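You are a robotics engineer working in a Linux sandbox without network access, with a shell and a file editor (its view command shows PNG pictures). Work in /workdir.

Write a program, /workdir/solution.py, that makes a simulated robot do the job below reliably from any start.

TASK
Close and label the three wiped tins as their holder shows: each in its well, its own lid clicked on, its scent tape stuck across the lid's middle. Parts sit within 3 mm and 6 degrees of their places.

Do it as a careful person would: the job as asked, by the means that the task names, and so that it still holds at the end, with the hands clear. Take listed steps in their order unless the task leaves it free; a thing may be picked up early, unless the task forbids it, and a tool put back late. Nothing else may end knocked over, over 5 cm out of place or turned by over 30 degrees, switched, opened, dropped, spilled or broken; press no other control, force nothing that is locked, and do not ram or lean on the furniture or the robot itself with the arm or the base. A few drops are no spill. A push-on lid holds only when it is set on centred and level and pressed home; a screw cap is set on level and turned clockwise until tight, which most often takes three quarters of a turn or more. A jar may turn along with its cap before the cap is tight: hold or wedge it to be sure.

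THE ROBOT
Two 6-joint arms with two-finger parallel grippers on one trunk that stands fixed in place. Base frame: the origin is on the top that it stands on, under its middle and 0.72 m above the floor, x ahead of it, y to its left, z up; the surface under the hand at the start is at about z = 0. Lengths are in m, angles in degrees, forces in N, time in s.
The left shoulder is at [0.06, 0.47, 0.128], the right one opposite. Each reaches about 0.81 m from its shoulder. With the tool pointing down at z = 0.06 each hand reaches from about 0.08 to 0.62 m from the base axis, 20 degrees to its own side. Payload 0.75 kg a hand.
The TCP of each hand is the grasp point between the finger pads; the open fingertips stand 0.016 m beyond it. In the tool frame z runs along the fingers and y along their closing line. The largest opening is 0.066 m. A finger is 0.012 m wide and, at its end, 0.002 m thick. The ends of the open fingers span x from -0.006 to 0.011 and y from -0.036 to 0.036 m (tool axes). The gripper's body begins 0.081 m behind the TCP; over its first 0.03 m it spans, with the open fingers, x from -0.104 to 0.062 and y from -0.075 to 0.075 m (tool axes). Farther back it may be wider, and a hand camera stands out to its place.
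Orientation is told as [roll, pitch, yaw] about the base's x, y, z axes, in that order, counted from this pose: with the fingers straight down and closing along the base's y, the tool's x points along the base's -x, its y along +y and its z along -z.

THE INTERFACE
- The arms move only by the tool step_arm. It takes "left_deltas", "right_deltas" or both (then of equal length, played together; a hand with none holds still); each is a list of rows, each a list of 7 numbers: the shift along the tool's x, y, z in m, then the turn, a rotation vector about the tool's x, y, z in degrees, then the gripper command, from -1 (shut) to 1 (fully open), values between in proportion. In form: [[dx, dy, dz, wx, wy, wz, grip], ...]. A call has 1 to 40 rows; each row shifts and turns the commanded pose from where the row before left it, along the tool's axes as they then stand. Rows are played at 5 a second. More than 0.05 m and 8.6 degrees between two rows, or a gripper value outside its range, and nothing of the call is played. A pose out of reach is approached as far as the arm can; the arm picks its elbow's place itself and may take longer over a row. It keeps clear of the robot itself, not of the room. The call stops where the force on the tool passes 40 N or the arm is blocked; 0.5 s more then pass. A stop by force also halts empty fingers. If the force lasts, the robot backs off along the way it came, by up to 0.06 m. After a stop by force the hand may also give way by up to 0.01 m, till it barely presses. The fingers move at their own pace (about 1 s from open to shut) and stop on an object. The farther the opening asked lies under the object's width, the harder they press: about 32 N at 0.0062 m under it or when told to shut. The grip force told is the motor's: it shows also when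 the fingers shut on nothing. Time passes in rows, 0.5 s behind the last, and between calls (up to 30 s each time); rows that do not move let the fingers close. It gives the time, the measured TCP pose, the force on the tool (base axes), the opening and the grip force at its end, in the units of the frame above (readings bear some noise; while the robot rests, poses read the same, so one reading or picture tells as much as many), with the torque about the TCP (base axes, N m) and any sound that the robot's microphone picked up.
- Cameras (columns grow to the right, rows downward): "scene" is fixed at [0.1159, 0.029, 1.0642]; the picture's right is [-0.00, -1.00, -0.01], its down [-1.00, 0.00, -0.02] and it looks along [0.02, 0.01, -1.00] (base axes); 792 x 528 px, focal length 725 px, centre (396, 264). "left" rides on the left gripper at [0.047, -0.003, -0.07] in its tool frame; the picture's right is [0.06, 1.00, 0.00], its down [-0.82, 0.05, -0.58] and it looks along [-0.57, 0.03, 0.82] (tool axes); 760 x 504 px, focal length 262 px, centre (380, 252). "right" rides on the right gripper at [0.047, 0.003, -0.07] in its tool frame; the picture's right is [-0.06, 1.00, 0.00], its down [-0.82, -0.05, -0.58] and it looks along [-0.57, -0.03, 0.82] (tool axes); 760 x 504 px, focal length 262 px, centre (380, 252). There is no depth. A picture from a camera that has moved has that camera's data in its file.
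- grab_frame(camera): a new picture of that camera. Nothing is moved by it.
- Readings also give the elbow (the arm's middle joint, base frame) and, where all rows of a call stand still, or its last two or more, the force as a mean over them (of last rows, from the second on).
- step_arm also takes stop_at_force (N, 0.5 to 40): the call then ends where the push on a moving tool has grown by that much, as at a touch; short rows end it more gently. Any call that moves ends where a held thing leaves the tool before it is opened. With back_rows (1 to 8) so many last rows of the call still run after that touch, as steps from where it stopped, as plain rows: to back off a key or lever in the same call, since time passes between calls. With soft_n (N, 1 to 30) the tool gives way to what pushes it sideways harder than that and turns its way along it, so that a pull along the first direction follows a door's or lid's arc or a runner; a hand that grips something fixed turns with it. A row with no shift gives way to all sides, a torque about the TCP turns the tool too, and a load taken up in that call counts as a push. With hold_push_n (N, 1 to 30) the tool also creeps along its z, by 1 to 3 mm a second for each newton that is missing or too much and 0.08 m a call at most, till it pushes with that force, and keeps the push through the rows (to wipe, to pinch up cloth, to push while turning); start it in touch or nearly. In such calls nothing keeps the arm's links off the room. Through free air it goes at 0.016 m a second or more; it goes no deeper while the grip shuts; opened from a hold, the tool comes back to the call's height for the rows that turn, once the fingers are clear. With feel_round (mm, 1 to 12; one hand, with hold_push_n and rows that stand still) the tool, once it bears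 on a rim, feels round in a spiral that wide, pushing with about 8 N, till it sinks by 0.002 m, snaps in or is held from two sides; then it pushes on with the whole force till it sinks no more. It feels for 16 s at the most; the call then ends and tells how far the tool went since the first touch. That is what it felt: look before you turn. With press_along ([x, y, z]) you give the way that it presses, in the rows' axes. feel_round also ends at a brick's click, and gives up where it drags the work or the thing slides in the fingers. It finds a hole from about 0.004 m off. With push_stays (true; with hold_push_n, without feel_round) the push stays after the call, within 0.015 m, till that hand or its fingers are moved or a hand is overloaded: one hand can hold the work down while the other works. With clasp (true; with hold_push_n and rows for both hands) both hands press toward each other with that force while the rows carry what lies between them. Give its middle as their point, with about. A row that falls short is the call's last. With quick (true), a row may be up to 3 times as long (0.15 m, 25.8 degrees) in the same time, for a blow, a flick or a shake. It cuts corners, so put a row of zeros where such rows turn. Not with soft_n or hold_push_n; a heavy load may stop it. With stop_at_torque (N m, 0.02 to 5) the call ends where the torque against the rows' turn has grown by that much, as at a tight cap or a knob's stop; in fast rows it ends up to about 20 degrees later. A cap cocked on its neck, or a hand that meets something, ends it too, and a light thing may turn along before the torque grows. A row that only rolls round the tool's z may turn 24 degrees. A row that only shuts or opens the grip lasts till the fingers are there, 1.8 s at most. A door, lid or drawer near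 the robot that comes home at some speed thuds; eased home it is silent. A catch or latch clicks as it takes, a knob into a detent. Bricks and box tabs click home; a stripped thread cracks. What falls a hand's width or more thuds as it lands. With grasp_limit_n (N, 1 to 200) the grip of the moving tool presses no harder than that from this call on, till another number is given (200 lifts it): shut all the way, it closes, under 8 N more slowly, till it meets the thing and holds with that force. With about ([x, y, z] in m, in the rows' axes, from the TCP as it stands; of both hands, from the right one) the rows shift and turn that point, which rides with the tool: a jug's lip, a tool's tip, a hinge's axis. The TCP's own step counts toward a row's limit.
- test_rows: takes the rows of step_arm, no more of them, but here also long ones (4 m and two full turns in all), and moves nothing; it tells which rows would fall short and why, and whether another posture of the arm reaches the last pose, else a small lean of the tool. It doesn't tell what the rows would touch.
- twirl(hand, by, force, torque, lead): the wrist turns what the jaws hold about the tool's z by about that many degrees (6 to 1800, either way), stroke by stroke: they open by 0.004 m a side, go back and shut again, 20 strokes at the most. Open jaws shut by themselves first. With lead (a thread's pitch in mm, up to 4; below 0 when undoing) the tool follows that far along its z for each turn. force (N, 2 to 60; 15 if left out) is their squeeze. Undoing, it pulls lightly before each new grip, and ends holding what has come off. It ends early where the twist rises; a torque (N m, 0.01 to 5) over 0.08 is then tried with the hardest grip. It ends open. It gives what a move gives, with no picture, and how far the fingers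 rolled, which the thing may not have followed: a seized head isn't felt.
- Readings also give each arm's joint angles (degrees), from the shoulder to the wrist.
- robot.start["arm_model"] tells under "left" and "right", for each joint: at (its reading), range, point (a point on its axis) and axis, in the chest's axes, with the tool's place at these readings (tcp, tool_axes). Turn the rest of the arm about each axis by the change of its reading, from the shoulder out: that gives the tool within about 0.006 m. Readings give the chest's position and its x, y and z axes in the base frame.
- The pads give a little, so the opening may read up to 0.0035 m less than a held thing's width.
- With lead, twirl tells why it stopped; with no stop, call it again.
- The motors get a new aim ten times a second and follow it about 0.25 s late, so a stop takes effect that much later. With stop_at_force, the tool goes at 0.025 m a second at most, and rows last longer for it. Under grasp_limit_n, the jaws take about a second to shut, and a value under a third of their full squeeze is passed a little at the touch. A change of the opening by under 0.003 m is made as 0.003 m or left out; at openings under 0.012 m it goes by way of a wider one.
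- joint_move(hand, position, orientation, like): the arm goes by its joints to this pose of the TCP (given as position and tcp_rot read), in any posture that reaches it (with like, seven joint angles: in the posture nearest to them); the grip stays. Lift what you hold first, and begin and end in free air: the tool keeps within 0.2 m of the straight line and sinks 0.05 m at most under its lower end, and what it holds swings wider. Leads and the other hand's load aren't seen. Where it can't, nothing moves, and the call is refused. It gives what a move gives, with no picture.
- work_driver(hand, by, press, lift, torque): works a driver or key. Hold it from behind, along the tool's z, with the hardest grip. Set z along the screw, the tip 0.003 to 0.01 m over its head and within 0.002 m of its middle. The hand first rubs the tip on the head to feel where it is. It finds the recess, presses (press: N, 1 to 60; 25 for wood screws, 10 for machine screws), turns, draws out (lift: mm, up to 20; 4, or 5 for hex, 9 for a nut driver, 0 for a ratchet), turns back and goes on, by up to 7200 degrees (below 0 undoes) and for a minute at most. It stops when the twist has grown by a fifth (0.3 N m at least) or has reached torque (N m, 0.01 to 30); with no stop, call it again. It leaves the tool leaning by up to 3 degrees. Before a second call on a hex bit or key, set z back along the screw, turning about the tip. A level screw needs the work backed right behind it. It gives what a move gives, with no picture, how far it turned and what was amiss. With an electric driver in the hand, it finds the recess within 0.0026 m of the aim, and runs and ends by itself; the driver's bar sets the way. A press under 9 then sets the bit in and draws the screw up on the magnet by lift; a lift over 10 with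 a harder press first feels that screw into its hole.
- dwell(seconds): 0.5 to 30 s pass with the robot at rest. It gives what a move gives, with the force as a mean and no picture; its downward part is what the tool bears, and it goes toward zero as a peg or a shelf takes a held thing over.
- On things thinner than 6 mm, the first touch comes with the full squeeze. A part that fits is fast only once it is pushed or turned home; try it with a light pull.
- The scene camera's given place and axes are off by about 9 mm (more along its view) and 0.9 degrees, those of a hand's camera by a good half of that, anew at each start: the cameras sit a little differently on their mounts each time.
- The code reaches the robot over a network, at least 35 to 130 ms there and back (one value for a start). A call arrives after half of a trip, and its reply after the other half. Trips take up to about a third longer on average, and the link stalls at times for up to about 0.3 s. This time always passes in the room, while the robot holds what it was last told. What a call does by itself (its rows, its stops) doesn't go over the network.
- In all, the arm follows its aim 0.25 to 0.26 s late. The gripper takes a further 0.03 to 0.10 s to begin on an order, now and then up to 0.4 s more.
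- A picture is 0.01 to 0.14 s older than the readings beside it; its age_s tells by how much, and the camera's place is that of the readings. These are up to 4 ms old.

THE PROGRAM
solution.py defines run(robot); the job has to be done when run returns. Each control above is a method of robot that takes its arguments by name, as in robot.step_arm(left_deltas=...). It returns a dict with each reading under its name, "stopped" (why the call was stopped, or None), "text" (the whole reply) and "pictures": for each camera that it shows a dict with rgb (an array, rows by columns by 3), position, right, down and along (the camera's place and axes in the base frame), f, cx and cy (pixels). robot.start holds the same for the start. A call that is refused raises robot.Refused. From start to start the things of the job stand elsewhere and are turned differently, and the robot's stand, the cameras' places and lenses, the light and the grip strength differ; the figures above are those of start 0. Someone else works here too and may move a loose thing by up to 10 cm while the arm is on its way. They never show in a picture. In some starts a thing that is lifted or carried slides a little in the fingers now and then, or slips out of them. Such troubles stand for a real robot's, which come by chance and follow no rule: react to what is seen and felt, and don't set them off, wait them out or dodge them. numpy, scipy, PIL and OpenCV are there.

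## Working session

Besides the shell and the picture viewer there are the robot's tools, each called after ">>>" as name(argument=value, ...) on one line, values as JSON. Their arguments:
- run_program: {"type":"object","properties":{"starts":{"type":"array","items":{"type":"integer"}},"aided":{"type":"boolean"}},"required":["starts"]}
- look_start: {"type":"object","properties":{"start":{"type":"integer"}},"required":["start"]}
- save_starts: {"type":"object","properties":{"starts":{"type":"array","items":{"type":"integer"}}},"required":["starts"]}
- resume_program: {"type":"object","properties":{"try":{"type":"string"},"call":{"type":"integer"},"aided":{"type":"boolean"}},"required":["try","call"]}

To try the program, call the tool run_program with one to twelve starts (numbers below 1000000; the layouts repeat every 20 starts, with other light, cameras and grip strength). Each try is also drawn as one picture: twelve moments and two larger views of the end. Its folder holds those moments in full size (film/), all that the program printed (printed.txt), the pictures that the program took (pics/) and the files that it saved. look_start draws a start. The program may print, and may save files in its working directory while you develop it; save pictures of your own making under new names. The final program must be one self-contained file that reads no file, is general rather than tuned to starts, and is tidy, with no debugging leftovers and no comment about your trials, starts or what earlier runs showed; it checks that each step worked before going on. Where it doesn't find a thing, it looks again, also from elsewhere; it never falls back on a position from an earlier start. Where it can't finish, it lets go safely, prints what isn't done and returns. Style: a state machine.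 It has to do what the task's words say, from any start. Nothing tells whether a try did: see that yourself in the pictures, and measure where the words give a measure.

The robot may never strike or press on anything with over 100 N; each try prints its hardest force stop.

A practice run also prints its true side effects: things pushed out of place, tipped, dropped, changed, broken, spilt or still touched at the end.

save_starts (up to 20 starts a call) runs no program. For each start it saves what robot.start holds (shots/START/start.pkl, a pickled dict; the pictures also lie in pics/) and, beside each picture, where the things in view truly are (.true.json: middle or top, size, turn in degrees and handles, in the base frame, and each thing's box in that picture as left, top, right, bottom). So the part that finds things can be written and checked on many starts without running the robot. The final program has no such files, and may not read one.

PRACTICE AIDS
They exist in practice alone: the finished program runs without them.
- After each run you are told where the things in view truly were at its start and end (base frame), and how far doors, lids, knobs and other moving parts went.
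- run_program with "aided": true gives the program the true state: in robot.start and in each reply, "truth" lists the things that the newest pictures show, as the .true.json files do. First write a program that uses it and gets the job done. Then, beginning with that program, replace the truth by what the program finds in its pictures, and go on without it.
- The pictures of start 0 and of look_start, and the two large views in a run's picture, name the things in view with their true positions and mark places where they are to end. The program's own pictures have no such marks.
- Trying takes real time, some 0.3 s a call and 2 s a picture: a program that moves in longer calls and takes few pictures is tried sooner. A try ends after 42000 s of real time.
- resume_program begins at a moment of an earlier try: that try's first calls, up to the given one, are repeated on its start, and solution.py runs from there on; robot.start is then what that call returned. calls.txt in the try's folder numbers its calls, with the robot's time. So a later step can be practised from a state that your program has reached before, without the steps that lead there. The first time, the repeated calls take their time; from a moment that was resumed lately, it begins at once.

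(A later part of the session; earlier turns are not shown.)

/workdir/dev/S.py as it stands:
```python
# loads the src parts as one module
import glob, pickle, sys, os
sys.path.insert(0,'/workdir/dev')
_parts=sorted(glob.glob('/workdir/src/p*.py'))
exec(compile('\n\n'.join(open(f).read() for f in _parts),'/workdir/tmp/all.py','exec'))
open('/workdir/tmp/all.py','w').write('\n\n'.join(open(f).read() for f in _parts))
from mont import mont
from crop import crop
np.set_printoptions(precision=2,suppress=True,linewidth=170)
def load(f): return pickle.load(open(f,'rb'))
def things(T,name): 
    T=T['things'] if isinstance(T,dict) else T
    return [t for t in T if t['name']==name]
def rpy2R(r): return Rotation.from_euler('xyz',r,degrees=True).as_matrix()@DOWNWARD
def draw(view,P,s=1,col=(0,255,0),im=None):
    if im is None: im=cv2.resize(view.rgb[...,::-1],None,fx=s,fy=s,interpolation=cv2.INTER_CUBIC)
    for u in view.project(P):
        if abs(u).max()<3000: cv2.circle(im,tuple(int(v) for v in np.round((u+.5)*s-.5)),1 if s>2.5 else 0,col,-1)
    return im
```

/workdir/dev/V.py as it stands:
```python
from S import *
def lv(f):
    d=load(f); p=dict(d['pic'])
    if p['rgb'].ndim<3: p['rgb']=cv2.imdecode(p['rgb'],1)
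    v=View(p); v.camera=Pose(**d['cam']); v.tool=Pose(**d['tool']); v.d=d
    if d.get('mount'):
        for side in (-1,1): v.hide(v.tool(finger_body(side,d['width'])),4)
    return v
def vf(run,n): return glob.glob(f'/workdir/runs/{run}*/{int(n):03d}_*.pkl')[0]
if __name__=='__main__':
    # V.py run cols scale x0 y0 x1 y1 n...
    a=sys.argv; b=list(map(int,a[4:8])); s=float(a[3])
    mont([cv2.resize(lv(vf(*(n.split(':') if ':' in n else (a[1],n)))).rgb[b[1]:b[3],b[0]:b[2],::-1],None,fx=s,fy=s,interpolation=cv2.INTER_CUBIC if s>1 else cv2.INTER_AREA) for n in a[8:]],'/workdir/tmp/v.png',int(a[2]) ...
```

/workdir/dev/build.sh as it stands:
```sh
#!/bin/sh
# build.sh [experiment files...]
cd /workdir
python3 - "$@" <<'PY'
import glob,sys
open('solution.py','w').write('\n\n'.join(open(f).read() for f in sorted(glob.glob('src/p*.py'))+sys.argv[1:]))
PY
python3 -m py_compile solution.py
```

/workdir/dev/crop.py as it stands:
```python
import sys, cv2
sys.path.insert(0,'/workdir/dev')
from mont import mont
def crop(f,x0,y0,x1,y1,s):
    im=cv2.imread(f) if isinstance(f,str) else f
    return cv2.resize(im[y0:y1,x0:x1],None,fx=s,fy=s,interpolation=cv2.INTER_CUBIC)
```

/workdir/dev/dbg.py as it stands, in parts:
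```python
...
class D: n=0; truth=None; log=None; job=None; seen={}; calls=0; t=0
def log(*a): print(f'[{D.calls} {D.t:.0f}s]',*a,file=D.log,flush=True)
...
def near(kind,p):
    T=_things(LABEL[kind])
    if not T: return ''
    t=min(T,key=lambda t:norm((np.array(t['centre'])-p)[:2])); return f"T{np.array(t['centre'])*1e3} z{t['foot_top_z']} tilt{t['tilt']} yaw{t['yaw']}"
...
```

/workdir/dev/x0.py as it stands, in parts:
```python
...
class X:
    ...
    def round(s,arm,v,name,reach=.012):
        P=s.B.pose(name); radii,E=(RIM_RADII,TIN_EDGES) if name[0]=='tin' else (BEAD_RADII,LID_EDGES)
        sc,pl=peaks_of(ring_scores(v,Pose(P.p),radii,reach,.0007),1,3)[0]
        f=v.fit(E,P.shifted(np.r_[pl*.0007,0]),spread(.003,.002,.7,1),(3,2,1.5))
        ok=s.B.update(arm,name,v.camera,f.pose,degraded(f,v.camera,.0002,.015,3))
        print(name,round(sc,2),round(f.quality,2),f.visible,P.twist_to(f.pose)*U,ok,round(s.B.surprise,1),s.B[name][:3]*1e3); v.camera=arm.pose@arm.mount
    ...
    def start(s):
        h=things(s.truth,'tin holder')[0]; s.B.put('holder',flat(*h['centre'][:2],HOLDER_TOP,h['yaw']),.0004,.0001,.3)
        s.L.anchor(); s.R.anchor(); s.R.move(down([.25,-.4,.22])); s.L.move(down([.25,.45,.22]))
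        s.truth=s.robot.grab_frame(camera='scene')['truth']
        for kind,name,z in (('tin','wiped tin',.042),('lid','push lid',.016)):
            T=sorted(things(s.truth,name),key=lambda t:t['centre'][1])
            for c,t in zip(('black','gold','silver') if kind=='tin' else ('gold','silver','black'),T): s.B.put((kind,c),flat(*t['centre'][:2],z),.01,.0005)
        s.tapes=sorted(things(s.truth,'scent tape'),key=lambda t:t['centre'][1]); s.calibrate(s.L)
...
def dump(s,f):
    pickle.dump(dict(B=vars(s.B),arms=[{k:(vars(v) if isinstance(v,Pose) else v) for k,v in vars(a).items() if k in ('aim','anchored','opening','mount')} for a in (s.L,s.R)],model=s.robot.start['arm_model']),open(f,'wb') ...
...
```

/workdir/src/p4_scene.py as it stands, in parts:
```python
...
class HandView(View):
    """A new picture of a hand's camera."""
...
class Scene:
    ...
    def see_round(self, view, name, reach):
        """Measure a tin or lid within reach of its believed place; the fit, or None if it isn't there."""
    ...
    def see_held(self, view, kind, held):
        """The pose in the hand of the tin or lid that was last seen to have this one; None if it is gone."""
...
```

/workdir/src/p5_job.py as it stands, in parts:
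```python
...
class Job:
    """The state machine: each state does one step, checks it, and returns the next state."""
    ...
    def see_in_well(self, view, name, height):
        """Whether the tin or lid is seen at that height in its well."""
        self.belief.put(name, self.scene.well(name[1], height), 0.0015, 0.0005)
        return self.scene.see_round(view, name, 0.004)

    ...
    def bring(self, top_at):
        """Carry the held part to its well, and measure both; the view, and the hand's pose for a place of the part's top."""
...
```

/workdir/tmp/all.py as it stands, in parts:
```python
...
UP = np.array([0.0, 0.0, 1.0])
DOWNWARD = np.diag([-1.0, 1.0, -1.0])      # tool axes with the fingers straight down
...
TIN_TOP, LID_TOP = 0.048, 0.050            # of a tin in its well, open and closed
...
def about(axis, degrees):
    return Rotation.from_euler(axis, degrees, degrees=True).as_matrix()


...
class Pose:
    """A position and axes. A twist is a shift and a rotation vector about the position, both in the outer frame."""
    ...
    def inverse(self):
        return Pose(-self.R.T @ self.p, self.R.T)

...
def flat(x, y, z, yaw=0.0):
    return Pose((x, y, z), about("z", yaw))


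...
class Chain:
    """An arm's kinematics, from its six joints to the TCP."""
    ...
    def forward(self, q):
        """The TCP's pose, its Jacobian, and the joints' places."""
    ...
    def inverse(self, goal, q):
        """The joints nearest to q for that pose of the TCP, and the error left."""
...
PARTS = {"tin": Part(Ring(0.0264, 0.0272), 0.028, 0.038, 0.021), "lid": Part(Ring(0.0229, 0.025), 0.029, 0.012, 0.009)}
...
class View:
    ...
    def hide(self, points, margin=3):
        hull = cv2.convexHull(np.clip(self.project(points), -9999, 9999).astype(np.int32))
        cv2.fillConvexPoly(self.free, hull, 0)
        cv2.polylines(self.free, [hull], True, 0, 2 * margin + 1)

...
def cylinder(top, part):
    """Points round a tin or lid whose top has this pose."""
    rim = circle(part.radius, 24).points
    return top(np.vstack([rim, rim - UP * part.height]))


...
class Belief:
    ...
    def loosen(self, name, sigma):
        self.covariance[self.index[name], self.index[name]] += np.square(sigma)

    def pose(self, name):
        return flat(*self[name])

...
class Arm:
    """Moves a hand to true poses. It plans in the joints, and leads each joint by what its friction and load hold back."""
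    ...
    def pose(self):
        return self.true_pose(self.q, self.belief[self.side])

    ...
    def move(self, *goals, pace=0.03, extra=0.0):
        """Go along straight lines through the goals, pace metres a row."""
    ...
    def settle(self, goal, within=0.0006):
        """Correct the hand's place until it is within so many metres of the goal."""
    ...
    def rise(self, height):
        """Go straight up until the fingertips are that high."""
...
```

View /workdir/start0/pics/000_scene.png

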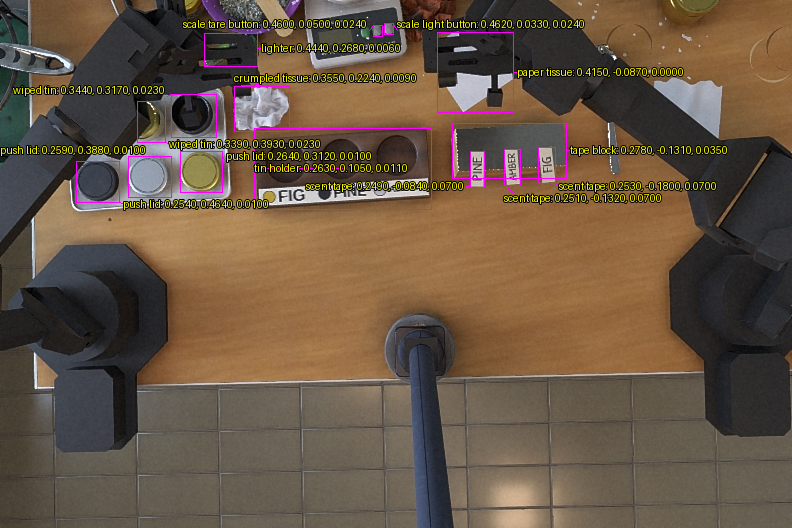

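```bash
cd /workdir && ls runs/018_start0 | grep -v pkl | head; head -150 runs/018_start0/printed.txt | cut -c1-220; cat shots/0/pics/*scene*.true.json | head -c 5000
```

```text
calls.txt
film
film.png
log.txt
pics
printed.txt
solution.py
hook (0, 0) held tilt 0.9
  level [ 0.4 -1.4  3.1] 5 T[274. 184.  46.] z[0.039, 0.052] tilt1 yaw-17.0 tin T[273. 184.  29.] z[0. T[262. 105. 
hook (1.5, 0) held tilt 0.7
  level [-1.  -0.6  9.5] 18 T[274. 184.  53.] z[0.045, 0.061] tilt3 yaw-18.0 tin T[273. 184.  29.] z[0.0 T[262. 104. 
hook (-1.5, 0) held tilt 1.2
  level [-0.3 -0.5  2.9] 5 T[272. 183.  46.] z[0.039, 0.053] tilt1 yaw-18.0 tin T[272. 183.  29.] z[0. T[262. 104. 
hook (0, 1.5) held tilt 1.9
  level [-0.1 -1.1  3.3] 4 T[273. 184.  46.] z[0.039, 0.053] tilt1 yaw-17.0 tin T[272. 184.  29.] z[0. T[262. 104. 
hook (0, -1.5) held tilt 2.2
  level [ 0.  -0.1  9.6] 22 T[274. 183.  53.] z[0.045, 0.061] tilt3 yaw-18.0 tin T[273. 183.  29.] z[0.0 T[262. 104. 
hook (1.5, 1.5) held tilt 3.8
  level [-0.5 -2.9  9.5] 19 T[275. 182.  53.] z[0.046, 0.06] tilt2 yaw-19.0 tin T[273. 183.  29.] z[0. T[262. 104. 
hook (-1.5, -1.5) held tilt 4.9
  level [-0.1 -4.6 13. ] 24 T[274. 177.  56.] z[0.049, 0.062] tilt1 yaw-18.0 tin T[272. 182.  29.] z[0. T[262. 103. 
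hook (0, 2.5) held tilt 5.1
  level [-0.5 -1.8  2.8] 4 T[272. 183.  46.] z[0.039, 0.052] tilt1 yaw-18.0 tin T[271. 182.  29.] z[0. T[262. 103. 
hook (2.5, 0) held tilt 5.3
  level [-1.4 -1.6  8.7] 16 T[274. 182.  52.] z[0.044, 0.06] tilt3 yaw-19.0 tin T[273. 181.  29.] z[0.0 T[262. 102. 
hook (-2.5, 0) held tilt 7.5
  level [ 0.5 -1.4  3.2] 4 T[272. 180.  46.] z[0.039, 0.053] tilt1 yaw-19.0 tin T[272. 180.  29.] z[0 T[261. 100. 
straight (0, 0) held tilt 8.0
cap: something keeps the left hand from [0.3 0.2 0.1]
hook (0, 0) held tilt 0.7
  level [ 0.1 -1.7  3.8] 5 T[273. 178.  46.] z[0.039, 0.052] tilt1 yaw-20.0 tin T[272. 178.  29.] z[0 T[262.  99. 
hook (1.5, 0) held tilt 0.8
  level [-0.1 -1.   9.2] 15 T[273. 179.  52.] z[0.042, 0.063] tilt6 yaw-20.0 tin T[271. 178.  29.] z[0. T[262.  99. 
hook (-1.5, 0) held tilt 4.4
  level [-0.1 -1.2  3.1] 5 T[271. 177.  45.] z[0.038, 0.052] tilt2 yaw-19.0 tin T[270. 177.  29.] z[0 T[261.  98. 
hook (0, 1.5) held tilt 4.6
  level [ 0.8 -1.   3. ] 4 T[271. 178.  45.] z[0.039, 0.052] tilt1 yaw-19.0 tin T[271. 178.  29.] z[ T[261.  97. 
hook (0, -1.5) held tilt 4.6
  level [ 1.4 -3.1 11.8] 21 T[274. 175.  54.] z[0.047, 0.061] tilt1 yaw-19.0 tin T[271. 176.  29.] z[0 T[261.  97. 
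hook (1.5, 1.5) held tilt 4.6
  level [-0.4 -3.4 11. ] 20 T[273. 176.  54.] z[0.046, 0.061] tilt2 yaw-19.0 tin T[271. 176.  29.] z[0 T[261.  96. 
hook (-1.5, -1.5) held tilt 5.7
  level [ 1.5 -3.5 11.6] 25 T[273. 172.  54.] z[0.048, 0.061] tilt1 yaw-19.0 tin T[270. 173.  29.] z[ T[260.  94. 
hook (0, 2.5) held tilt 5.4
  level [-0.7 -3.1  3.7] 5 T[270. 173.  46.] z[0.039, 0.053] tilt2 yaw-19.0 tin T[269. 173.  29.] z[ T[260.  93. 
hook (2.5, 0) held tilt 5.6
  level [-0.8 -4.5 12.2] 19 T[274. 170.  55.] z[0.048, 0.062] tilt2 yaw-19.0 tin T[271. 171.  29.] z[ T[261.  91. 
hook (-2.5, 0) held tilt 5.6
  level [-0.  -3.7  3.6] 4 T[270. 167.  46.] z[0.039, 0.053] tilt2 yaw-19.0 tin T[270. 167.  29.] z[ T[261.  87. 
straight (0, 0) held tilt 5.7
  down [-1.4 -3.1 12.8] 23 T[272. 165.  55.] z[0.048, 0.062] tilt1 yaw-4.0 tin T[271. 167.  29.] z[ T[261.  87. 
straight (0, 0) held tilt 4.5
  down [-0.9 -2.8  5.5] 5 T[272. 165.  47.] z[0.04, 0.055] tilt2 yaw-4.0 tin T[272. 165.  30.] z T[261.  87. 
straight (0, 0) held tilt 4.6
cap: something keeps the left hand from [0.3 0.2 0.1]
hook (0, 0) held tilt 3.0
  level [-0.9 -0.2  3.6] 7 T[270. 166.  46.] z[0.038, 0.054] tilt3 yaw-5.0 tin T[270. 166.  29.] z[0 T[261.  86. 
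hook (1.5, 0) held tilt 3.5
  level [-1.1  0.8  4. ] 5 T[269. 169.  46.] z[0.038, 0.054] tilt3 yaw-5.0 tin T[270. 168.  30.] z[ T[261.  86. 
hook (-1.5, 0) held tilt 3.9
  level [-1.6 -0.1  3.5] 5 T[267. 166.  46.] z[0.039, 0.053] tilt2 yaw-5.0 tin T[267. 166.  29.] z[ T[259.  86. 
hook (0, 1.5) held tilt 4.2
  level [-1.6  0.4  3.9] 6 T[264. 169.  45.] z[0.038, 0.052] tilt1 yaw-5.0 tin T[264. 168.  29.] z[ T[258.  87. 
hook (0, -1.5) held tilt 4.3
  level [ 0.8 -2.5 13.4] 20 T[269. 170.  51.] z[0.037, 0.066] tilt12 yaw-5.0 tin T[265. 166.  29.] z[0. T[258.  87. 
hook (1.5, 1.5) held tilt 3.4
  level [-0.3 -5.3 14.8] 20 T[271. 171.  51.] z[0.035, 0.067] tilt14 yaw-20.0 tin T[264. 167.  29.] z[0 T[258.  87. 
hook (-1.5, -1.5) held tilt 7.0
  level [-2.2 -2.6 11.3] 13 T[265. 168.  49.] z[0.037, 0.061] tilt9 yaw-19.0 tin T[264. 167.  29.] z[ T[258.  87. 
hook (0, 2.5) held tilt 13.3
  level [-1.9 -3.3  7.8] 13 T[264. 168.  45.] z[0.038, 0.051] tilt1 yaw-19.0 tin T[264. 168.  29.] z[0 T[257.  87. 
hook (2.5, 0) held tilt 11.6
  level [ 1.2 -3.5 13.6] 20 T[271. 169.  51.] z[0.034, 0.068] tilt16 yaw-22.0 tin T[265. 166.  29.] z[0 T[257.  87. 
cap: the lid has slipped
hook (0, 0) held tilt 3.3
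cap: something keeps the left hand from [0.3 0.2 0.1]
hook (0, 0) held tilt 2.8
  level [ 1.3 -3.6 12.5] 22 T[266. 167.  49.] z[0.034, 0.064] tilt13 yaw-19.0 tin T[265. 166.  29.] z[ T[257.  86. 
hook (1.5, 0) held tilt 1.7
  level [ 1.5 -2.  11. ] 22 T[268. 168.  50.] z[0.033, 0.067] tilt16 yaw-21.0 tin T[265. 166.  29.] z[0 T[257.  86. 
cap: the lid has slipped
hook (0, 0) held tilt 0.8
  level [ 0.1 -0.6  4.3] 8 T[270.  88.  46.] z[0.038, 0.053] tilt2 yaw-31.0 tin T[270.  88.  29.] z[0. T[257.  86. 
hook (1.5, 0) held tilt 0.5
  level [ 1.6 -1.9  5.1] 6 T[273.  89.  47.] z[0.038, 0.057] tilt6 yaw-31.0 tin T[272.  88.  31.] z[0.0 T[257.  86. 
hook (-1.5, 0) held tilt 4.7
  level [ 0.6 -0.5  4.1] 7 T[270.  88.  46.] z[0.039, 0.053] tilt2 yaw-31.0 tin T[270.  88.  29.] z[0. T[257.  86. 
hook (0, 1.5) held tilt 4.7
  level [-0.6 -0.9  3.7] 6 T[270.  90.  45.] z[0.039, 0.052] tilt1 yaw-31.0 tin T[270.  89.  29.] z[0. T[257.  87. 
hook (0, -1.5) held tilt 3.4
  level [ 1.4 -1.8  8.4] 12 T[272.  87.  52.] z[0.035, 0.069] tilt16 yaw-33.0 tin T[270.  87.  29.] z[0.0 T[257.  87. 
cap: the lid has slipped
hook (0, 0) held tilt 0.4
  level [ 0.7 -1.5  3.6] 8 T[271.  86.  45.] z[0.039, 0.052] tilt1 yaw-47.0 tin T[271.  87.  29.] z[0. T[257.  87. 
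hook (1.5, 0) held tilt 0.9
  level [ 1.4 -2.8 10.4] 17 T[274.  86.  53.] z[0.046, 0.061] tilt2 yaw-46.0 tin T[270.  86.  29.] z[0.0 T[257.  86. 
hook (-1.5, 0) held tilt 1.2
  level [ 1.1 -0.6  2.9] 7 T[270.  86.  45.] z[0.039, 0.051] tilt0 yaw-46.0 tin T[270.  86.  29.] z[0. T[257.  86. 
hook (0, 1.5) held tilt 1.9
  level [ 0.8 -1.7  3.7] 8 T[272.  87.  45.] z[0.039, 0.052] tilt1 yaw-46.0 tin T[272.  87.  29.] z[0. T[257.  86. 
hook (0, -1.5) held tilt 2.0
  level [ 2.9 -2.9 12.1] 19 T[276.  85.  54.] z[0.048, 0.061] tilt1 yaw-45.0 tin T[270.  86.  29.] z[0.0 T[257.  86. 
hook (1.5, 1.5) held tilt 3.0
  level [ 2.9 -3.  11.6] 20 T[275.  87.  54.] z[0.047, 0.061] tilt2 yaw-45.0 tin T[270.  86.  29.] z[0.0 T[257.  86. 
hook (-1.5, -1.5) held tilt 3.3
  level [ 4.4 -2.4 12.2] 21 T[275.  84.  54.] z[0.048, 0.061] tilt1 yaw-45.0 tin T[270.  85.  29.] z[0. T[257.  85. 
hook (0, 2.5) held tilt 4.0
  level [ 3.9 -2.1  7.5] 13 T[274.  88.  50.] z[0.035, 0.065] tilt16 yaw-45.0 tin T[271.  85.  29.] z[0. T[257.  85. 
cap: the lid has slipped
fetch: something keeps the left hand from [0.3 0.5 0. ]
hook (0, 0) held tilt 0.7
  level [0.  0.4 3.7] 6 T[271.  87.  46.] z[0.039, 0.052] tilt1 yaw-43.0 tin T[270.  87.  29.] z[0. T[257.  85. 
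hook (1.5, 0) held tilt 0.6
  level [ 0.  -1.1  9.9] 11 T[272.  87.  52.] z[0.042, 0.062] tilt7 yaw-43.0 tin T[270.  86.  29.] z[0.0 T[257.  85. 
hook (-1.5, 0) held tilt 5.9
cap: something keeps the left hand from [0.3 0.1 0.1]
hook (0, 0) held tilt 0.4
  level [-0.7 -1.3  3. ] 9 T[270.  86.  45.] z[0.038, 0.052] tilt1 yaw-41.0 tin T[270.  86.  29.] z[0. T[257.  85. 
hook (1.5, 0) held tilt 0.5
  level [-0.7 -0.4  3.6] 4 T[271.  87.  46.] z[0.039, 0.052] tilt1 yaw-42.0 tin T[270.  87.  29.] z[0. T[257.  85. 
hook (-1.5, 0) held tilt 0.4
  level [-0.6 -0.7  3.3] 7 T[269.  86.  45.] z[0.039, 0.052] tilt1 yaw-41.0 tin T[269.  86.  29.] z[0. T[257.  85. 
hook (0, 1.5) held tilt 0.3
  level [ 0.1 -0.7  3.6] 6 T[268.  88.  46.] z[0.039, 0.052] tilt1 yaw-42.0 tin T[269.  87.  29.] z[0. T[256.  85. 
hook (0, -1.5) held tilt 0.4
cap: something keeps the left hand from [0.3 0.1 0.1]
hook (0, 0) held tilt 0.5
  level [ 2.5 -1.6 11.9] 12 T[277.  21.  54.] z[0.046, 0.061] tilt2 yaw-18.0 tin T[273.   6.  29.] z[0. T[256.  85. 
hook (1.5, 0) held tilt 0.9
  level [ 1.2 -2.2 11.1] 4 T[277.  22.  53.] z[0.045, 0.062] tilt4 yaw12.0 tin T[274.   5.  29.] z[0. T[256.  85. 
hook (-1.5, 0) held tilt 2.8
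  level [ 0.  -2.2 11.9] 3 T[274.  19.  54.] z[0.046, 0.061] tilt2 yaw12.0 tin T[275.   5.  29.] z[0. T[256.  85. 
hook (0, 1.5) held tilt 3.2
  level [ 1.1 -1.3 12. ] 4 T[274.  23.  54.] z[0.047, 0.061] tilt2 yaw12.0 tin T[274.   5.  29.] z[0. T[256.  85. 
hook (0, -1.5) held tilt 3.4
  level [ 0.2 -0.8 12.1] 4 T[275.  20.  54.] z[0.046, 0.061] tilt2 yaw11.0 tin T[274.   5.  29.] z[0. T[256.  85. 
hook (1.5, 1.5) held tilt 3.6
  level [ 0.7 -0.4 11.9] 2 T[273.  24.  54.] z[0.047, 0.061] tilt2 yaw11.0 tin T[274.   5.  29.] z[0. T[256.  85. 
hook (-1.5, -1.5) held tilt 3.9
  level [ 0.4 -0.2 12. ] 3 T[274.  19.  54.] z[0.047, 0.061] tilt2 yaw11.0 tin T[274.   5.  29.] z[0. T[256.  85. 
hook (0, 2.5) held tilt 3.8
  level [ 1.5 -0.3 11.8] 6 T[272.  24.  54.] z[0.046, 0.061] tilt3 yaw11.0 tin T[274.   5.  29.] z[0. T[256.  85. 
hook (2.5, 0) held tilt 4.2
cap: something keeps the left hand from [0.3 0.  0.1]
hook (0, 0) held tilt 0.1
  level [ 0.3 -2.9 11.6] 5 T[275.  20.  54.] z[0.046, 0.061] tilt3 yaw11.0 tin T[274.   5.  29.] z[0. T[256.  85. 
hook (1.5, 0) held tilt 0.9
  level [-0.2 -2.2 11.9] 3 T[275.  22.  54.] z[0.046, 0.061] tilt2 yaw11.0 tin T[274.   5.  29.] z[0. T[256.  85. 
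hook (-1.5, 0) held tilt 1.5
  level [ 0.4 -2.3 12.2] 4 T[274.  20.  54.] z[0.047, 0.061] tilt2 yaw11.0 tin T[274.   5.  29.] z[0. T[256.  85. 
hook (0, 1.5) held tilt 1.6
  level [ 1.4 -2.5 12.2] 1 T[274.  23.  54.] z[0.047, 0.061] tilt2 yaw11.0 tin T[274.   5.  29.] z[0. T[256.  85. 
hook (0, -1.5) held tilt 2.0
  level [ 0.7 -1.7 12.3] 5 T[276.  21.  54.] z[0.047, 0.061] tilt2 yaw11.0 tin T[274.   5.  29.] z[0. T[256.  85. 
hook (1.5, 1.5) held tilt 2.2
  level [ 0.6 -2.1 12.1] 4 T[275.  23.  54.] z[0.046, 0.061] tilt2 yaw11.0 tin T[274.   5.  29.] z[0.0 T[256.  85. 
hook (-1.5, -1.5) held tilt 2.6
{"time_s": 0.0, "things": [{"name": "tin holder", "centre": [0.263, 0.105, 0.011], "size": [0.25, 0.1, 0.022], "yaw": -88.0, "tilt": 0, "foot_top_z": [0.0, 0.022], "box": [254, 128, 431, 209]}, {"name": "wiped tin", "centre": [0.339, 0.393, 0.023], "size": [0.056, 0.056, 0.038], "yaw": -86.0, "tilt": 0, "foot_top_z": [0.004, 0.042], "box": [137, 101, 165, 142]}, {"name": "scent tape", "centre": [0.253, -0.18, 0.07], "size": [0.048, 0.018, 0.0], "yaw": 5.0, "tilt": 0, "foot_top_z": [0.07, 0.071], "box": [538, 147, 555, 183]}, {"name": "wiped tin", "centre": [0.344, 0.317, 0.023], "size": [0.056, 0.056, 0.038], "yaw": -86.0, "tilt": 0, "foot_top_z": [0.004, 0.042], "box": [171, 94, 216, 137]}, {"name": "scent tape", "centre": [0.249, -0.084, 0.07], "size": [0.048, 0.018, 0.0], "yaw": -2.0, "tilt": 0, "foot_top_z": [0.07, 0.071], "box": [470, 151, 484, 187]}, {"name": "wiped tin", "centre": [0.334, 0.469, 0.023], "size": [0.056, 0.056, 0.038], "yaw": -86.0, "tilt": 0, "foot_top_z": [0.004, 0.042]}, {"name": "scent tape", "centre": [0.251, -0.132, 0.07], "size": [0.048, 0.018, 0.0], "yaw": 3.0, "tilt": 0, "foot_top_z": [0.07, 0.071], "box": [504, 149, 520, 185]}, {"name": "push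 lid", "centre": [0.264, 0.312, 0.01], "size": [0.058, 0.058, 0.012], "yaw": -86.0, "tilt": 0, "foot_top_z": [0.004, 0.016], "box": [180, 151, 222, 192]}, {"name": "push lid", "centre": [0.254, 0.464, 0.01], "size": [0.058, 0.058, 0.012], "yaw": -86.0, "tilt": 0, "foot_top_z": [0.004, 0.016], "box": [76, 161, 119, 202]}, {"name": "push lid", "centre": [0.259, 0.388, 0.01], "size": [0.058, 0.058, 0.012], "yaw": -86.0, "tilt": 0, "foot_top_z": [0.004, 0.016], "box": [128, 156, 171, 197]}, {"name": "tape block", "centre": [0.278, -0.131, 0.035], "size": [0.15, 0.06, 0.07], "yaw": -88.0, "tilt": 0, "foot_top_z": [0.0, 0.07], "box": [452, 123, 566, 178]}, {"name": "paper tissue", "centre": [0.415, -0.087, 0.0], "corners": [[0.487, -0.101, 0.0], [0.433, -0.017, 0.0], [0.343, -0.074, 0.0], [0.397, -0.158, 0.0]], "top_z": 0.0, "own_corners": [[0.343, -0.074, 0.0], [0.397, -0.158, 0.0], [0.487, -0.101, 0.0], [0.433, -0.017, 0.0]], "lies_open": 1.0, "box": [437, 32, 513, 112]}, {"name": "crumpled tissue", "centre": [0.355, 0.224, 0.009], "corners": [[0.382, 0.194, 0.0], [0.372, 0.258, 0.007], [0.328, 0.26, 0.006], [0.336, 0.195, 0.004]], "top_z": 0.02, "own_corners": [[0.328, 0.26, 0.006], [0.334, 0.197, 0.0], [0.382, 0.194, 0.0], [0.376, 0.249, 0.001]], "lies_open": 0.61, "box": [234, 86, 289, 131]}, {"name": "scale light button", "centre": [0.462, 0.033, 0.024], "handles": [[0.462, 0.033, 0.025]], "moves": "slides", "axis": [0.15, 0.02, -0.99], "now": -0.0, "shut_open": [0.0, 0.001], "box": [384, 23, 393, 34]}, {"name": "lighter", "centre": [0.444, 0.268, 0.006], "size": [0.082, 0.024, 0.011], "yaw": -60.0, "tilt": 0, "foot_top_z": [0.0, 0.011], "box": [204, 33, 257, 66]}, {"name": "scale tare button", "centre": [0.46, 0.05, 0.024], "handles": [[0.459, 0.05, 0.025]], "moves": "slides",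 "axis": [0.15, 0.02, -0.99], "now": -0.0, "shut_open": [0.0, 0.001], "box": [373, 25, 382, 36]}]}
```

```bash
cd /workdir && cat > dev/e12.py <<'EOF'
RESUME='/workdir/runs/016_start0/state_0134_cap.pkl'
REC=[]
_play2=Arm.play
def play2(s,aims):
    r=_play2(s,aims)
    if r: REC.append((s.side,s.aim,s.q,s.reply[s.side+'_contact_force'],s.reply[s.side+'_ft_torque']))
    return r
Arm.play=play2
def cap(s):
    arm,tin=s.left,('tin',s.name[1])
    try:
      for e in ((0,0),(2,0),(0,-2),(-2,0),(0,2),(2,2),(-2,-2),(2,-2),(-2,2),(0,0)):
        view,hand_for=s.bring(LID_TOP); ok=s.see_in_well(view,tin,TIN_TOP)
        H=hand_for(s.belief.pose(tin).p+UP*.002); F0=(H@s.held); F=F0@Pose((e[0]/1e3,e[1]/1e3,0))
        def lid(out,depth,tilt): return F@Pose((.0275+out,0,-.002-depth),about('y',tilt))@Pose((-.0275,0,.012))@s.held.inverse()
        def rep(tag,pic=True):
            P=F0.inverse()@arm.pose@s.held@Pose((.0275,0,-.012))
            if pic: s.robot.grab_frame(camera='left')
            print(' ',tag,(P.p-(.0275,0,-.002))*1e3,np.round(arm.reply['left_contact_force']),*([near('lid',F.p),'tin',near('tin',F.p)[:-9],near('holder',F.p)[:12]] if pic else []))
        print(e,bool(ok),'held tilt %.1f'%Pose(R=s.held.R@DOWNWARD).tilt)
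        arm.move(lid(.006,-.012,18)); arm.settle(lid(.006,-.003,18),.001)
        arm.move(lid(.006,.004,18),pace=.003); rep('in',0)
        arm.move(lid(-.0045,.004,18),pace=.002); rep('pulled')
        arm.move(lid(-.0045,.004,0),pace=.008); rep('level',0)
        arm.move(lid(-.002,.007,0),pace=.002); rep('down')
        arm.rise(.07)
    except Trouble as t: print(t)
    pickle.dump(REC,open('rec.pkl','wb'))
    return None
Job.cap=cap
EOF
dev/build.sh dev/dbg.py dev/e12.py
```

```text
(no output)
```

>>> resume_program(try="016_start0", call=134, aided=true)

```text
start 0: the program ran to its end; ended at 341 s after 146 calls; force stops 0; side effects: wiped gold lid is still touched; picture: runs/019_start0/film.png
truly, at the start (base frame, m): tin holder middle [0.263, 0.105, 0.011], turned -88.0 degrees; wiped tin middle [0.339, 0.393, 0.023], turned -86.0 degrees; scent tape middle [0.253, -0.18, 0.07], turned 5.0 degrees; wiped tin middle [0.344, 0.317, 0.023], turned -86.0 degrees; scent tape middle [0.249, -0.084, 0.07], turned -2.0 degrees; wiped tin middle [0.334, 0.469, 0.023], turned -86.0 degrees; scent tape middle [0.251, -0.132, 0.07], turned 3.0 degrees; push lid middle [0.264, 0.312, 0.01], turned -86.0 degrees; push lid middle [0.254, 0.464, 0.01], turned -86.0 degrees; push lid middle [0.259, 0.388, 0.01], turned -86.0 degrees; tape block middle [0.278, -0.131, 0.035], turned -88.0 degrees; paper tissue middle [0.415, -0.087, 0.0], its own corners [[0.343, -0.074, 0.0], [0.397, -0.158, 0.0], [0.487, -0.101, 0.0], [0.433, -0.017, 0.0]], 100% lying open; crumpled tissue middle [0.355, 0.224, 0.009], its own corners [[0.328, 0.26, 0.006], [0.334, 0.197, 0.0], [0.382, 0.194, 0.0], [0.376, 0.249, 0.001]], 61% lying open; scale light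 button middle [0.462, 0.033, 0.024], slid to -0.0 (shut 0.0, open 0.001); lighter middle [0.444, 0.268, 0.006], turned -60.0 degrees; scale tare button middle [0.46, 0.05, 0.024], slid to -0.0 (shut 0.0, open 0.001)
truly, at the end (base frame, m): tin holder middle [0.259, 0.092, 0.011], turned -87.0 degrees; wiped tin middle [0.269, 0.172, 0.029], turned -11.0 degrees; scent tape middle [0.253, -0.18, 0.07], turned 5.0 degrees; wiped tin middle [0.272, 0.092, 0.029], turned -31.0 degrees; scent tape middle [0.249, -0.084, 0.07], turned -2.0 degrees; wiped tin middle [0.277, 0.013, 0.029], turned -32.0 degrees; scent tape middle [0.251, -0.132, 0.07], turned 3.0 degrees; push lid middle [0.268, 0.167, 0.076], turned -20.0 degrees; push lid middle [0.254, 0.464, 0.01], turned -86.0 degrees; push lid middle [0.259, 0.388, 0.01], turned -86.0 degrees; crumpled tissue middle [0.355, 0.224, 0.009], its own corners [[0.328, 0.26, 0.006], [0.334, 0.197, 0.0], [0.382, 0.194, 0.0], [0.376, 0.249, 0.001]], 61% lying open; lighter middle [0.444, 0.268, 0.006], turned -60.0 degrees; scale power button middle [0.457, 0.067, 0.024], slid to -0.0 (shut 0.0, open 0.001); lighter button middle [0.467, 0.24, 0.006], slid to -0.0 (shut 0.0, open 0.004); scale tare button middle [0.46, 0.05, 0.024], slid to -0.0 (shut 0.0, open 0.001); fresh tissue middle [0.329, -0.4, 0.001], its own corners [[0.28, -0.345, 0.001], [0.27, -0.444, 0.0], [0.373, -0.455, 0.0], [0.382, -0.356, 0.0]], 100% lying open
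truly, parts that move: scale light button slides from 0 (shut) to 1 (open) mm: -0 at the start, -0 to -0 on the way, -0 at the end; scale tare button slides from 0 (shut) to 1 (open) mm: -0 at the start, -0 to -0 on the way, -0 at the end; lighter button slides from 0 (shut) to 4 (open) mm: -0 at the start, -0 to -0 on the way, -0 at the end; scale power button slides from 0 (shut) to 1 (open) mm: -0 at the start, -0 to -0 on the way, -0 at the end
 [ 8. -8. -1.]
  down [-3.3 -1.9 -7.3] [ 0. -2.  5.] T[271. 181.  45.] z[0.039, 0.052] tilt0 yaw-18.0 tin T[271. 181.  29.] z[0.01, 0.048] tilt0 T[261. 101. 
(0, 2) False held tilt 2.4
  in [ 5.4  0.5 -3.9] [-1.  2.  2.]
  pulled [-2.8 -0.5 -3.5] [10. -6. -0.] T[271. 182.  53.] z[0.035, 0.072] tilt18 yaw-19.0 tin T[269. 181.  29.] z[0.01, 0.048] tilt0 T[261. 101. 
  level [-3.1 -0.5 -2.2] [ 8. -5. -1.]
  down [-2.1 -1.6 -3. ] [-3.  2.  9.] T[270. 181.  45.] z[0.038, 0.052] tilt2 yaw-18.0 tin T[270. 181.  29.] z[0.01, 0.048] tilt0 T[261. 101. 
(2, 2) False held tilt 2.4
  in [ 8.9  0.  -3.9] [ 2. -1.  4.]
  pulled [-2.1 -1.  -4.3] [ 9. -6. -3.] T[272. 182.  53.] z[0.034, 0.072] tilt19 yaw-19.0 tin T[270. 181.  29.] z[0.01, 0.048] tilt0 T[261. 101. 
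  level [-2.7 -1.5  0.9] [ 6. -4.  2.]
  down [-1.1 -2.1 -3.6] [-7.  4.  9.] T[271. 180.  44.] z[0.037, 0.052] tilt2 yaw-19.0 tin T[271. 180.  29.] z[0.01, 0.048] tilt0 T[261. 101. 
(-2, -2) False held tilt 2.4
  in [ 3.9 -3.  -4.2] [1. 0. 6.]
  pulled [-3.6 -2.9 -3.7] [10. -4. -1.] T[272. 179.  53.] z[0.034, 0.073] tilt19 yaw-20.0 tin T[269. 179.  30.] z[0.01, 0.05] tilt2 T[260. 100. 
  level [-4.5 -3.7 -2.6] [ 4.  0. -3.]
  down [-3.8 -4.4 -3.7] [ 0.  2. 15.] T[270. 177.  45.] z[0.038, 0.052] tilt2 yaw-18.0 tin T[269. 177.  29.] z[0.01, 0.048] tilt0 T[260.  98. 
(2, -2) False held tilt 2.4
  in [ 7.3 -4.  -4. ] [1. 0. 4.]
  pulled [-2.7 -4.9 -4.2] [ 9. -7. -2.] T[273. 179.  52.] z[0.033, 0.071] tilt19 yaw-20.0 tin T[269. 177.  29.] z[0.01, 0.048] tilt0 T[260.  98. 
  level [-2.3 -5.3  5.5] [ 4. -1. 11.]
  down [-1.6 -5.3 -0.7] [-2.  0. 18.] T[271. 178.  47.] z[0.035, 0.06] tilt9 yaw-21.0 tin T[270. 177.  29.] z[0.009, 0.048] tilt1 T[260.  98. 
(-2, 2) False held tilt 7.4
  in [ 4.1 -2.4 -0.6] [ 3. -3.  9.]
  pulled [-4.3 -1.9 -2.7] [ 8. -6. -2.] T[270. 181.  53.] z[0.033, 0.072] tilt19 yaw-21.0 tin T[268. 179.  29.] z[0.01, 0.048] tilt0 T[260.  98. 
  level [-5.5 -1.4 -0.9] [ 9. -8.  1.]
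  down [-4.8 -2.8 -1.8] [-4.  4. 10.] T[268. 179.  45.] z[0.038, 0.052] tilt2 yaw-20.0 tin T[267. 179.  29.] z[0.01, 0.048] tilt0 T[260.  98. 
(0, 0) True held tilt 7.6
  in [ 5.2 -1.9 -2.2] [ 3.  0. 11.]
  pulled [-4.1 -2.8 -1.9] [ 8. -5.  1.] T[270. 175.  54.] z[0.035, 0.073] tilt19 yaw-21.0 tin T[267. 174.  29.] z[0.01, 0.049] tilt1 T[259.  95. 
  level [-4.9 -5.5  5.9] [ 2. -1.  4.]
  down [-3.6 -4.8 -2. ] [-2. -0. 10.] T[269. 172.  45.] z[0.037, 0.053] tilt3 yaw-20.0 tin T[269. 172.  29.] z[0.01, 0.049] tilt1 T[259.  92.
```

```bash
cd /workdir && cat runs/019_start0/printed.txt | head -24; grep -E "round|holder |held" runs/019_start0/log.txt | grep -v upd | cut -c1-150 | head -50
```

```text
(0, 0) True held tilt 0.5
  in [ 6.5 -1.  -4.4] [ 1. -2.  4.]
  pulled [-2.  -0.8 -2.8] [ 9. -4. -1.] T[274. 184.  58.] z[0.04, 0.077] tilt18 yaw-18.0 tin T[271. 184.  30.] z[0.01, 0.05] tilt1 T[263. 105. 
  level [-3.4 -0.4 -4. ] [ 9. -7. -2.]
  down [-1.5 -0.9 -6.9] [ 1. -2.  5.] T[272. 184.  46.] z[0.039, 0.052] tilt1 yaw-17.0 tin T[272. 184.  29.] z[0.01, 0.048] tilt0 T[263. 105. 
(2, 0) True held tilt 1.0
  in [ 9.  -1.2 -3.5] [ 2. -0.  4.]
  pulled [-0.7 -0.3 -3.5] [11. -5.  0.] T[274. 185.  58.] z[0.039, 0.077] tilt18 yaw-18.0 tin T[271. 184.  29.] z[0.01, 0.049] tilt1 T[263. 105. 
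  level [ 0.8 -1.3  1.4] [ 7. -3.  7.]
  down [ 0.5 -2.   0.2] [-3.  5. 18.] T[273. 183.  54.] z[0.047, 0.06] tilt0 yaw-17.0 tin T[272. 184.  29.] z[0.009, 0.048] tilt1 T[263. 105. 
(0, -2) True held tilt 1.6
  in [ 6.6 -3.4 -3.8] [ 2. -1.  5.]
  pulled [-0.4 -3.8 -2.1] [10. -4.  0.] T[277. 182.  59.] z[0.04, 0.078] tilt19 yaw-19.0 tin T[271. 183.  30.] z[0.009, 0.051] tilt2 T[262. 104. 
  level [-1.5 -4.8  1.2] [ 9. -5.  4.]
  down [-0.8 -5.7  1. ] [-0. -1. 22.] T[274. 179.  54.] z[0.048, 0.06] tilt1 yaw-18.0 tin T[272. 183.  29.] z[0.009, 0.048] tilt0 T[262. 104. 
(-2, 0) True held tilt 2.4
  in [ 4.6 -2.  -4.5] [ 3. -0.  4.]
  pulled [-4.  -2.  -2.7] [ 9. -4.  1.] T[272. 181.  59.] z[0.04, 0.077] tilt18 yaw-19.0 tin T[270. 182.  31.] z[0.009, 0.052] tilt4 T[261. 103. 
  level [-5.1 -2.2 -3.5] [ 8. -8. -1.]
  down [-3.3 -1.9 -7.3] [ 0. -2.  5.] T[271. 181.  45.] z[0.039, 0.052] tilt0 yaw-18.0 tin T[271. 181.  29.] z[0.01, 0.048] tilt0 T[261. 101. 
(0, 2) False held tilt 2.4
  in [ 5.4  0.5 -3.9] [-1.  2.  2.]
  pulled [-2.8 -0.5 -3.5] [10. -6. -0.] T[271. 182.  53.] z[0.035, 0.072] tilt18 yaw-19.0 tin T[269. 181.  29.] z[0.01, 0.048] tilt0 T[261. 101. 
  level [-3.1 -0.5 -2.2] [ 8. -5. -1.]
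[136 171s]   holder True q 0.99 52
[136 171s]   held [ 0.4 -0.  -0.7 -0.2 -0.6 -0. ] q 0.74 [323.5 205.  103.4] T[313. 205.  97.] z[0.09, 0.103] tilt0 yaw-17.0
[136 171s]   round ('tin', 0) True q 0.91 54 [282.  185.5  48.5]
[149 186s]   holder True q 0.98 51
[149 186s]   held [-0.  -0.1  0.1 -0.3 -0.4 -0. ] q 0.76 [324.2 205.  104.1] T[314. 205.  97.] z[0.091, 0.103] tilt0 yaw-17.0
[149 186s]   round ('tin', 0) True q 0.91 53 [281.8 185.2  48.8]
[163 202s]   holder True q 0.99 56
[163 202s]   held [-0.2 -0.1 -0.9 -0.6 -0.4 -0. ] q 0.76 [323.3 203.8 104.7] T[313. 203.  98.] z[0.091, 0.104] tilt1 yaw-18.0
[163 202s]   round ('tin', 0) True q 0.94 55 [282.7 185.4  48.7]
[177 219s]   holder True q 0.98 55
[177 219s]   held [ 0.1 -0.1 -0.3 -0.6 -0.5 -0. ] q 0.77 [322.1 203.1 102.4] T[312. 203.  95.] z[0.089, 0.102] tilt1 yaw-18.0
[177 219s]   round ('tin', 0) True q 0.92 55 [282.5 185.2  48.5]
[191 235s]   holder True q 0.91 56
[191 235s]   held [-0.   0.  -0.  -0.1  0.1 -0. ] q 0.75 [324.3 202.7 104.7] T[314. 202.  98.] z[0.092, 0.104] tilt0 yaw-18.0
[191 235s]   round ('tin', 0) False q 0.28 62 [277.1 181.5  42.7]
[205 251s]   holder True q 0.92 57
[205 251s]   held [-0.1 -0.   0.1 -0.2  0.3 -0. ] q 0.77 [322.4 201.9  97.7] T[312. 201.  91.] z[0.084, 0.098] tilt1 yaw-18.0
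[205 251s]   round ('tin', 0) False q 0.26 59 [276.4 181.4  43.3]
[222 271s]   holder True q 0.91 57
[222 271s]   held [-0.1 -0.1  0.1 -0.4  0.7 -0. ] q 0.77 [322.5 201.8  97.5] T[312. 201.  91.] z[0.083, 0.098] tilt2 yaw-19.0
[222 271s]   round ('tin', 0) False q 0.22 58 [276.7 182.1  42.6]
[236 287s]   holder True q 0.32 51
[236 287s]   held [ 0.1  0.  -0.1  0.   0.2 -0. ] q 0.71 [322.6 200.6  98.9] T[312. 200.  92.] z[0.085, 0.099] tilt2 yaw-18.0
[236 287s]   round ('tin', 0) False q 0.28 61 [275.5 179.7  42.8]
[250 304s]   holder True q 0.31 48
[250 304s]   held [-0.7  0.1 -0.8 -0.   7.5 -0. ] q 0.76 [323.5 202.5  99.3] T[312. 201.  92.] z[0.08, 0.104] tilt9 yaw-21.0
[250 304s]   round ('tin', 0) False q 0.27 60 [276.1 180.3  42.1]
[267 324s]   holder True q 0.99 36
[267 324s]   held [ 0.  -0.  -0.1 -0.1  0.2  0. ] q 0.83 [322.  202.2  98.1] T[312. 202.  90.] z[0.083, 0.098] tilt1 yaw-20.0
[267 324s]   round ('tin', 0) True q 0.50 55 [280.3 179.   44. ]
```

```bash
cd /workdir && ls runs/019_start0/*.pkl | head -20; python3 dev/V.py 019 2 1 0 0 760 504 26 30
```

```text
runs/019_start0/026_bring_look_at_well.pkl
runs/019_start0/027_bring_look_at_well.pkl
runs/019_start0/028_bring_look_at_well.pkl
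runs/019_start0/029_bring_look_at_well.pkl
runs/019_start0/030_bring_look_at_well.pkl
runs/019_start0/031_bring_look_at_well.pkl
runs/019_start0/032_bring_look_at_well.pkl
runs/019_start0/033_bring_look_at_well.pkl
runs/019_start0/034_bring_look_at_well.pkl
runs/019_start0/035_bring_look_at_well.pkl
runs/019_start0/rec.pkl
```

View /workdir/tmp/v.png

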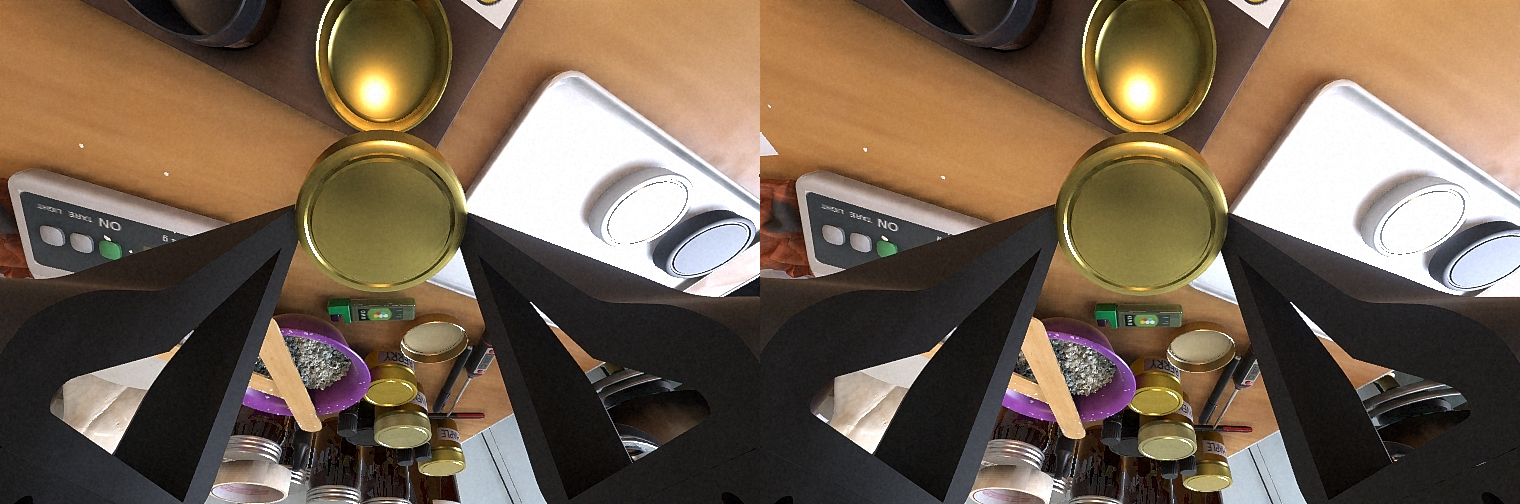

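```bash
cd /workdir && cat > dev/k1.py <<'EOF'
from S import *
R=load('/workdir/runs/019_start0/rec.pkl'); st=load('/workdir/shots/0/start.pkl')
ch=Chain(st['arm_model']['left'],np.array(st['chest position']))
X=[];Y=[];L=[]
for side,aim,q,F,T in R:
    tcp,J,pts=ch.forward(q); X.append(aim-q); Y.append(J.T@np.r_[F,T]); L.append(np.cross(J[3:,1],pts[4]-pts[1]+.3*(tcp.p-pts[4]))[2])
X=np.array(X);Y=np.array(Y);L=np.array(L)
for j in range(6):
    A=np.c_[X[:,j],np.ones(len(X))]; c=np.linalg.lstsq(A,Y[:,j],rcond=None)[0]; print(j,c,np.corrcoef(X[:,j],Y[:,j])[0,1],np.std(Y[:,j]-A@c),np.std(Y[:,j]))
EOF
python3 dev/k1.py
cat > dev/e12.py <<'EOF'
RESUME='/workdir/runs/016_start0/state_0134_cap.pkl'
def cap(s):
    arm,tin=s.left,('tin',s.name[1]); res=[]
    try:
     for TILT,P1,P2 in ((18,.0025,.006),(12,.003,.005)):
      for e in ((0,0),(1.2,0),(0,-1.2),(-1.2,0),(0,1.2),(1,1),(-1,-1),(1,-1),(-1,1)):
        hand_for=lambda top: flat(*top,25)@s.held.inverse()
        arm.move(hand_for(s.belief.pose(tin).p+flat(0,0,0,25)((.045,0,.056))))
        view=HandView(arm); s.held=s.scene.see_held(view,'lid',s.held); view.hide(cylinder(arm.pose@s.held,PARTS['lid']))
        s.belief.loosen(tin,[.005,.005,0,0]); ok=s.scene.see_round(view,tin,.01)
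        F0=flat(*s.belief.pose(tin).p+UP*.002,25); F=F0@Pose((e[0]/1e3,e[1]/1e3,0))
        def lid(out,depth,tilt): return F@Pose((.0275+out,0,-.002-depth),about('y',tilt))@Pose((-.0275,0,.012))@s.held.inverse()
        def rep(tag,pic=True):
            P=F0.inverse()@arm.pose@s.held@Pose((.0275,0,-.012))
            if pic: s.robot.grab_frame(camera='left')
            print(' ',tag,(P.p-(.0275,0,-.002))*1e3,*([np.round(arm.reply['left_contact_force']),near('lid',F.p)[:-9],'tin',near('tin',F.p)[:17],near('tin',F.p)[-15:-9]] if pic else []),end='\n' if pic else '',file=D.log)
        log('TRIAL',TILT,e,bool(ok),'held tilt %.1f'%Pose(R=s.held.R@DOWNWARD).tilt)
        arm.move(lid(.006,-.012,TILT),lid(.006,-.003,TILT),pace=.015); arm.move(lid(.005,.004,TILT),pace=.003); arm.settle(lid(.004,.004,TILT),.0007); rep('in',0)
        arm.move(lid(-P1,.004,TILT),pace=.002); rep('pulled',0)
        arm.move(lid(-P2,.004,0),pace=.008); rep('level',0)
        arm.move(lid(-P2+.001,.007,0),pace=.002); rep('down')
        res.append(int((arm.pose@s.held).p[2]*1e3))
        arm.rise(.07)
    except Trouble as t: print(t)
    print(res)
    return None
Job.cap=cap
EOF
dev/build.sh dev/dbg.py dev/e12.py
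```

```text
0 [-96.01  -0.36] -0.6910308083360662 0.4331107984243761 0.5991915270122158
1 [-83.16  -1.98] -0.7270641140955232 1.2533876151031598 1.825579912766502
2 [-250.68   -0.52] -0.8162185677933766 1.2777998298816846 2.2117088436756425
3 [-2.73  0.02] -0.03946285562308937 0.23584842644111303 0.23603228659429237
4 [30.93 -0.41] 0.13363464879445217 1.1648654885652778 1.1754081167349077
5 [-2.06  0.  ] -0.2845903611107093 0.03263977404103554 0.03404767184024521
```

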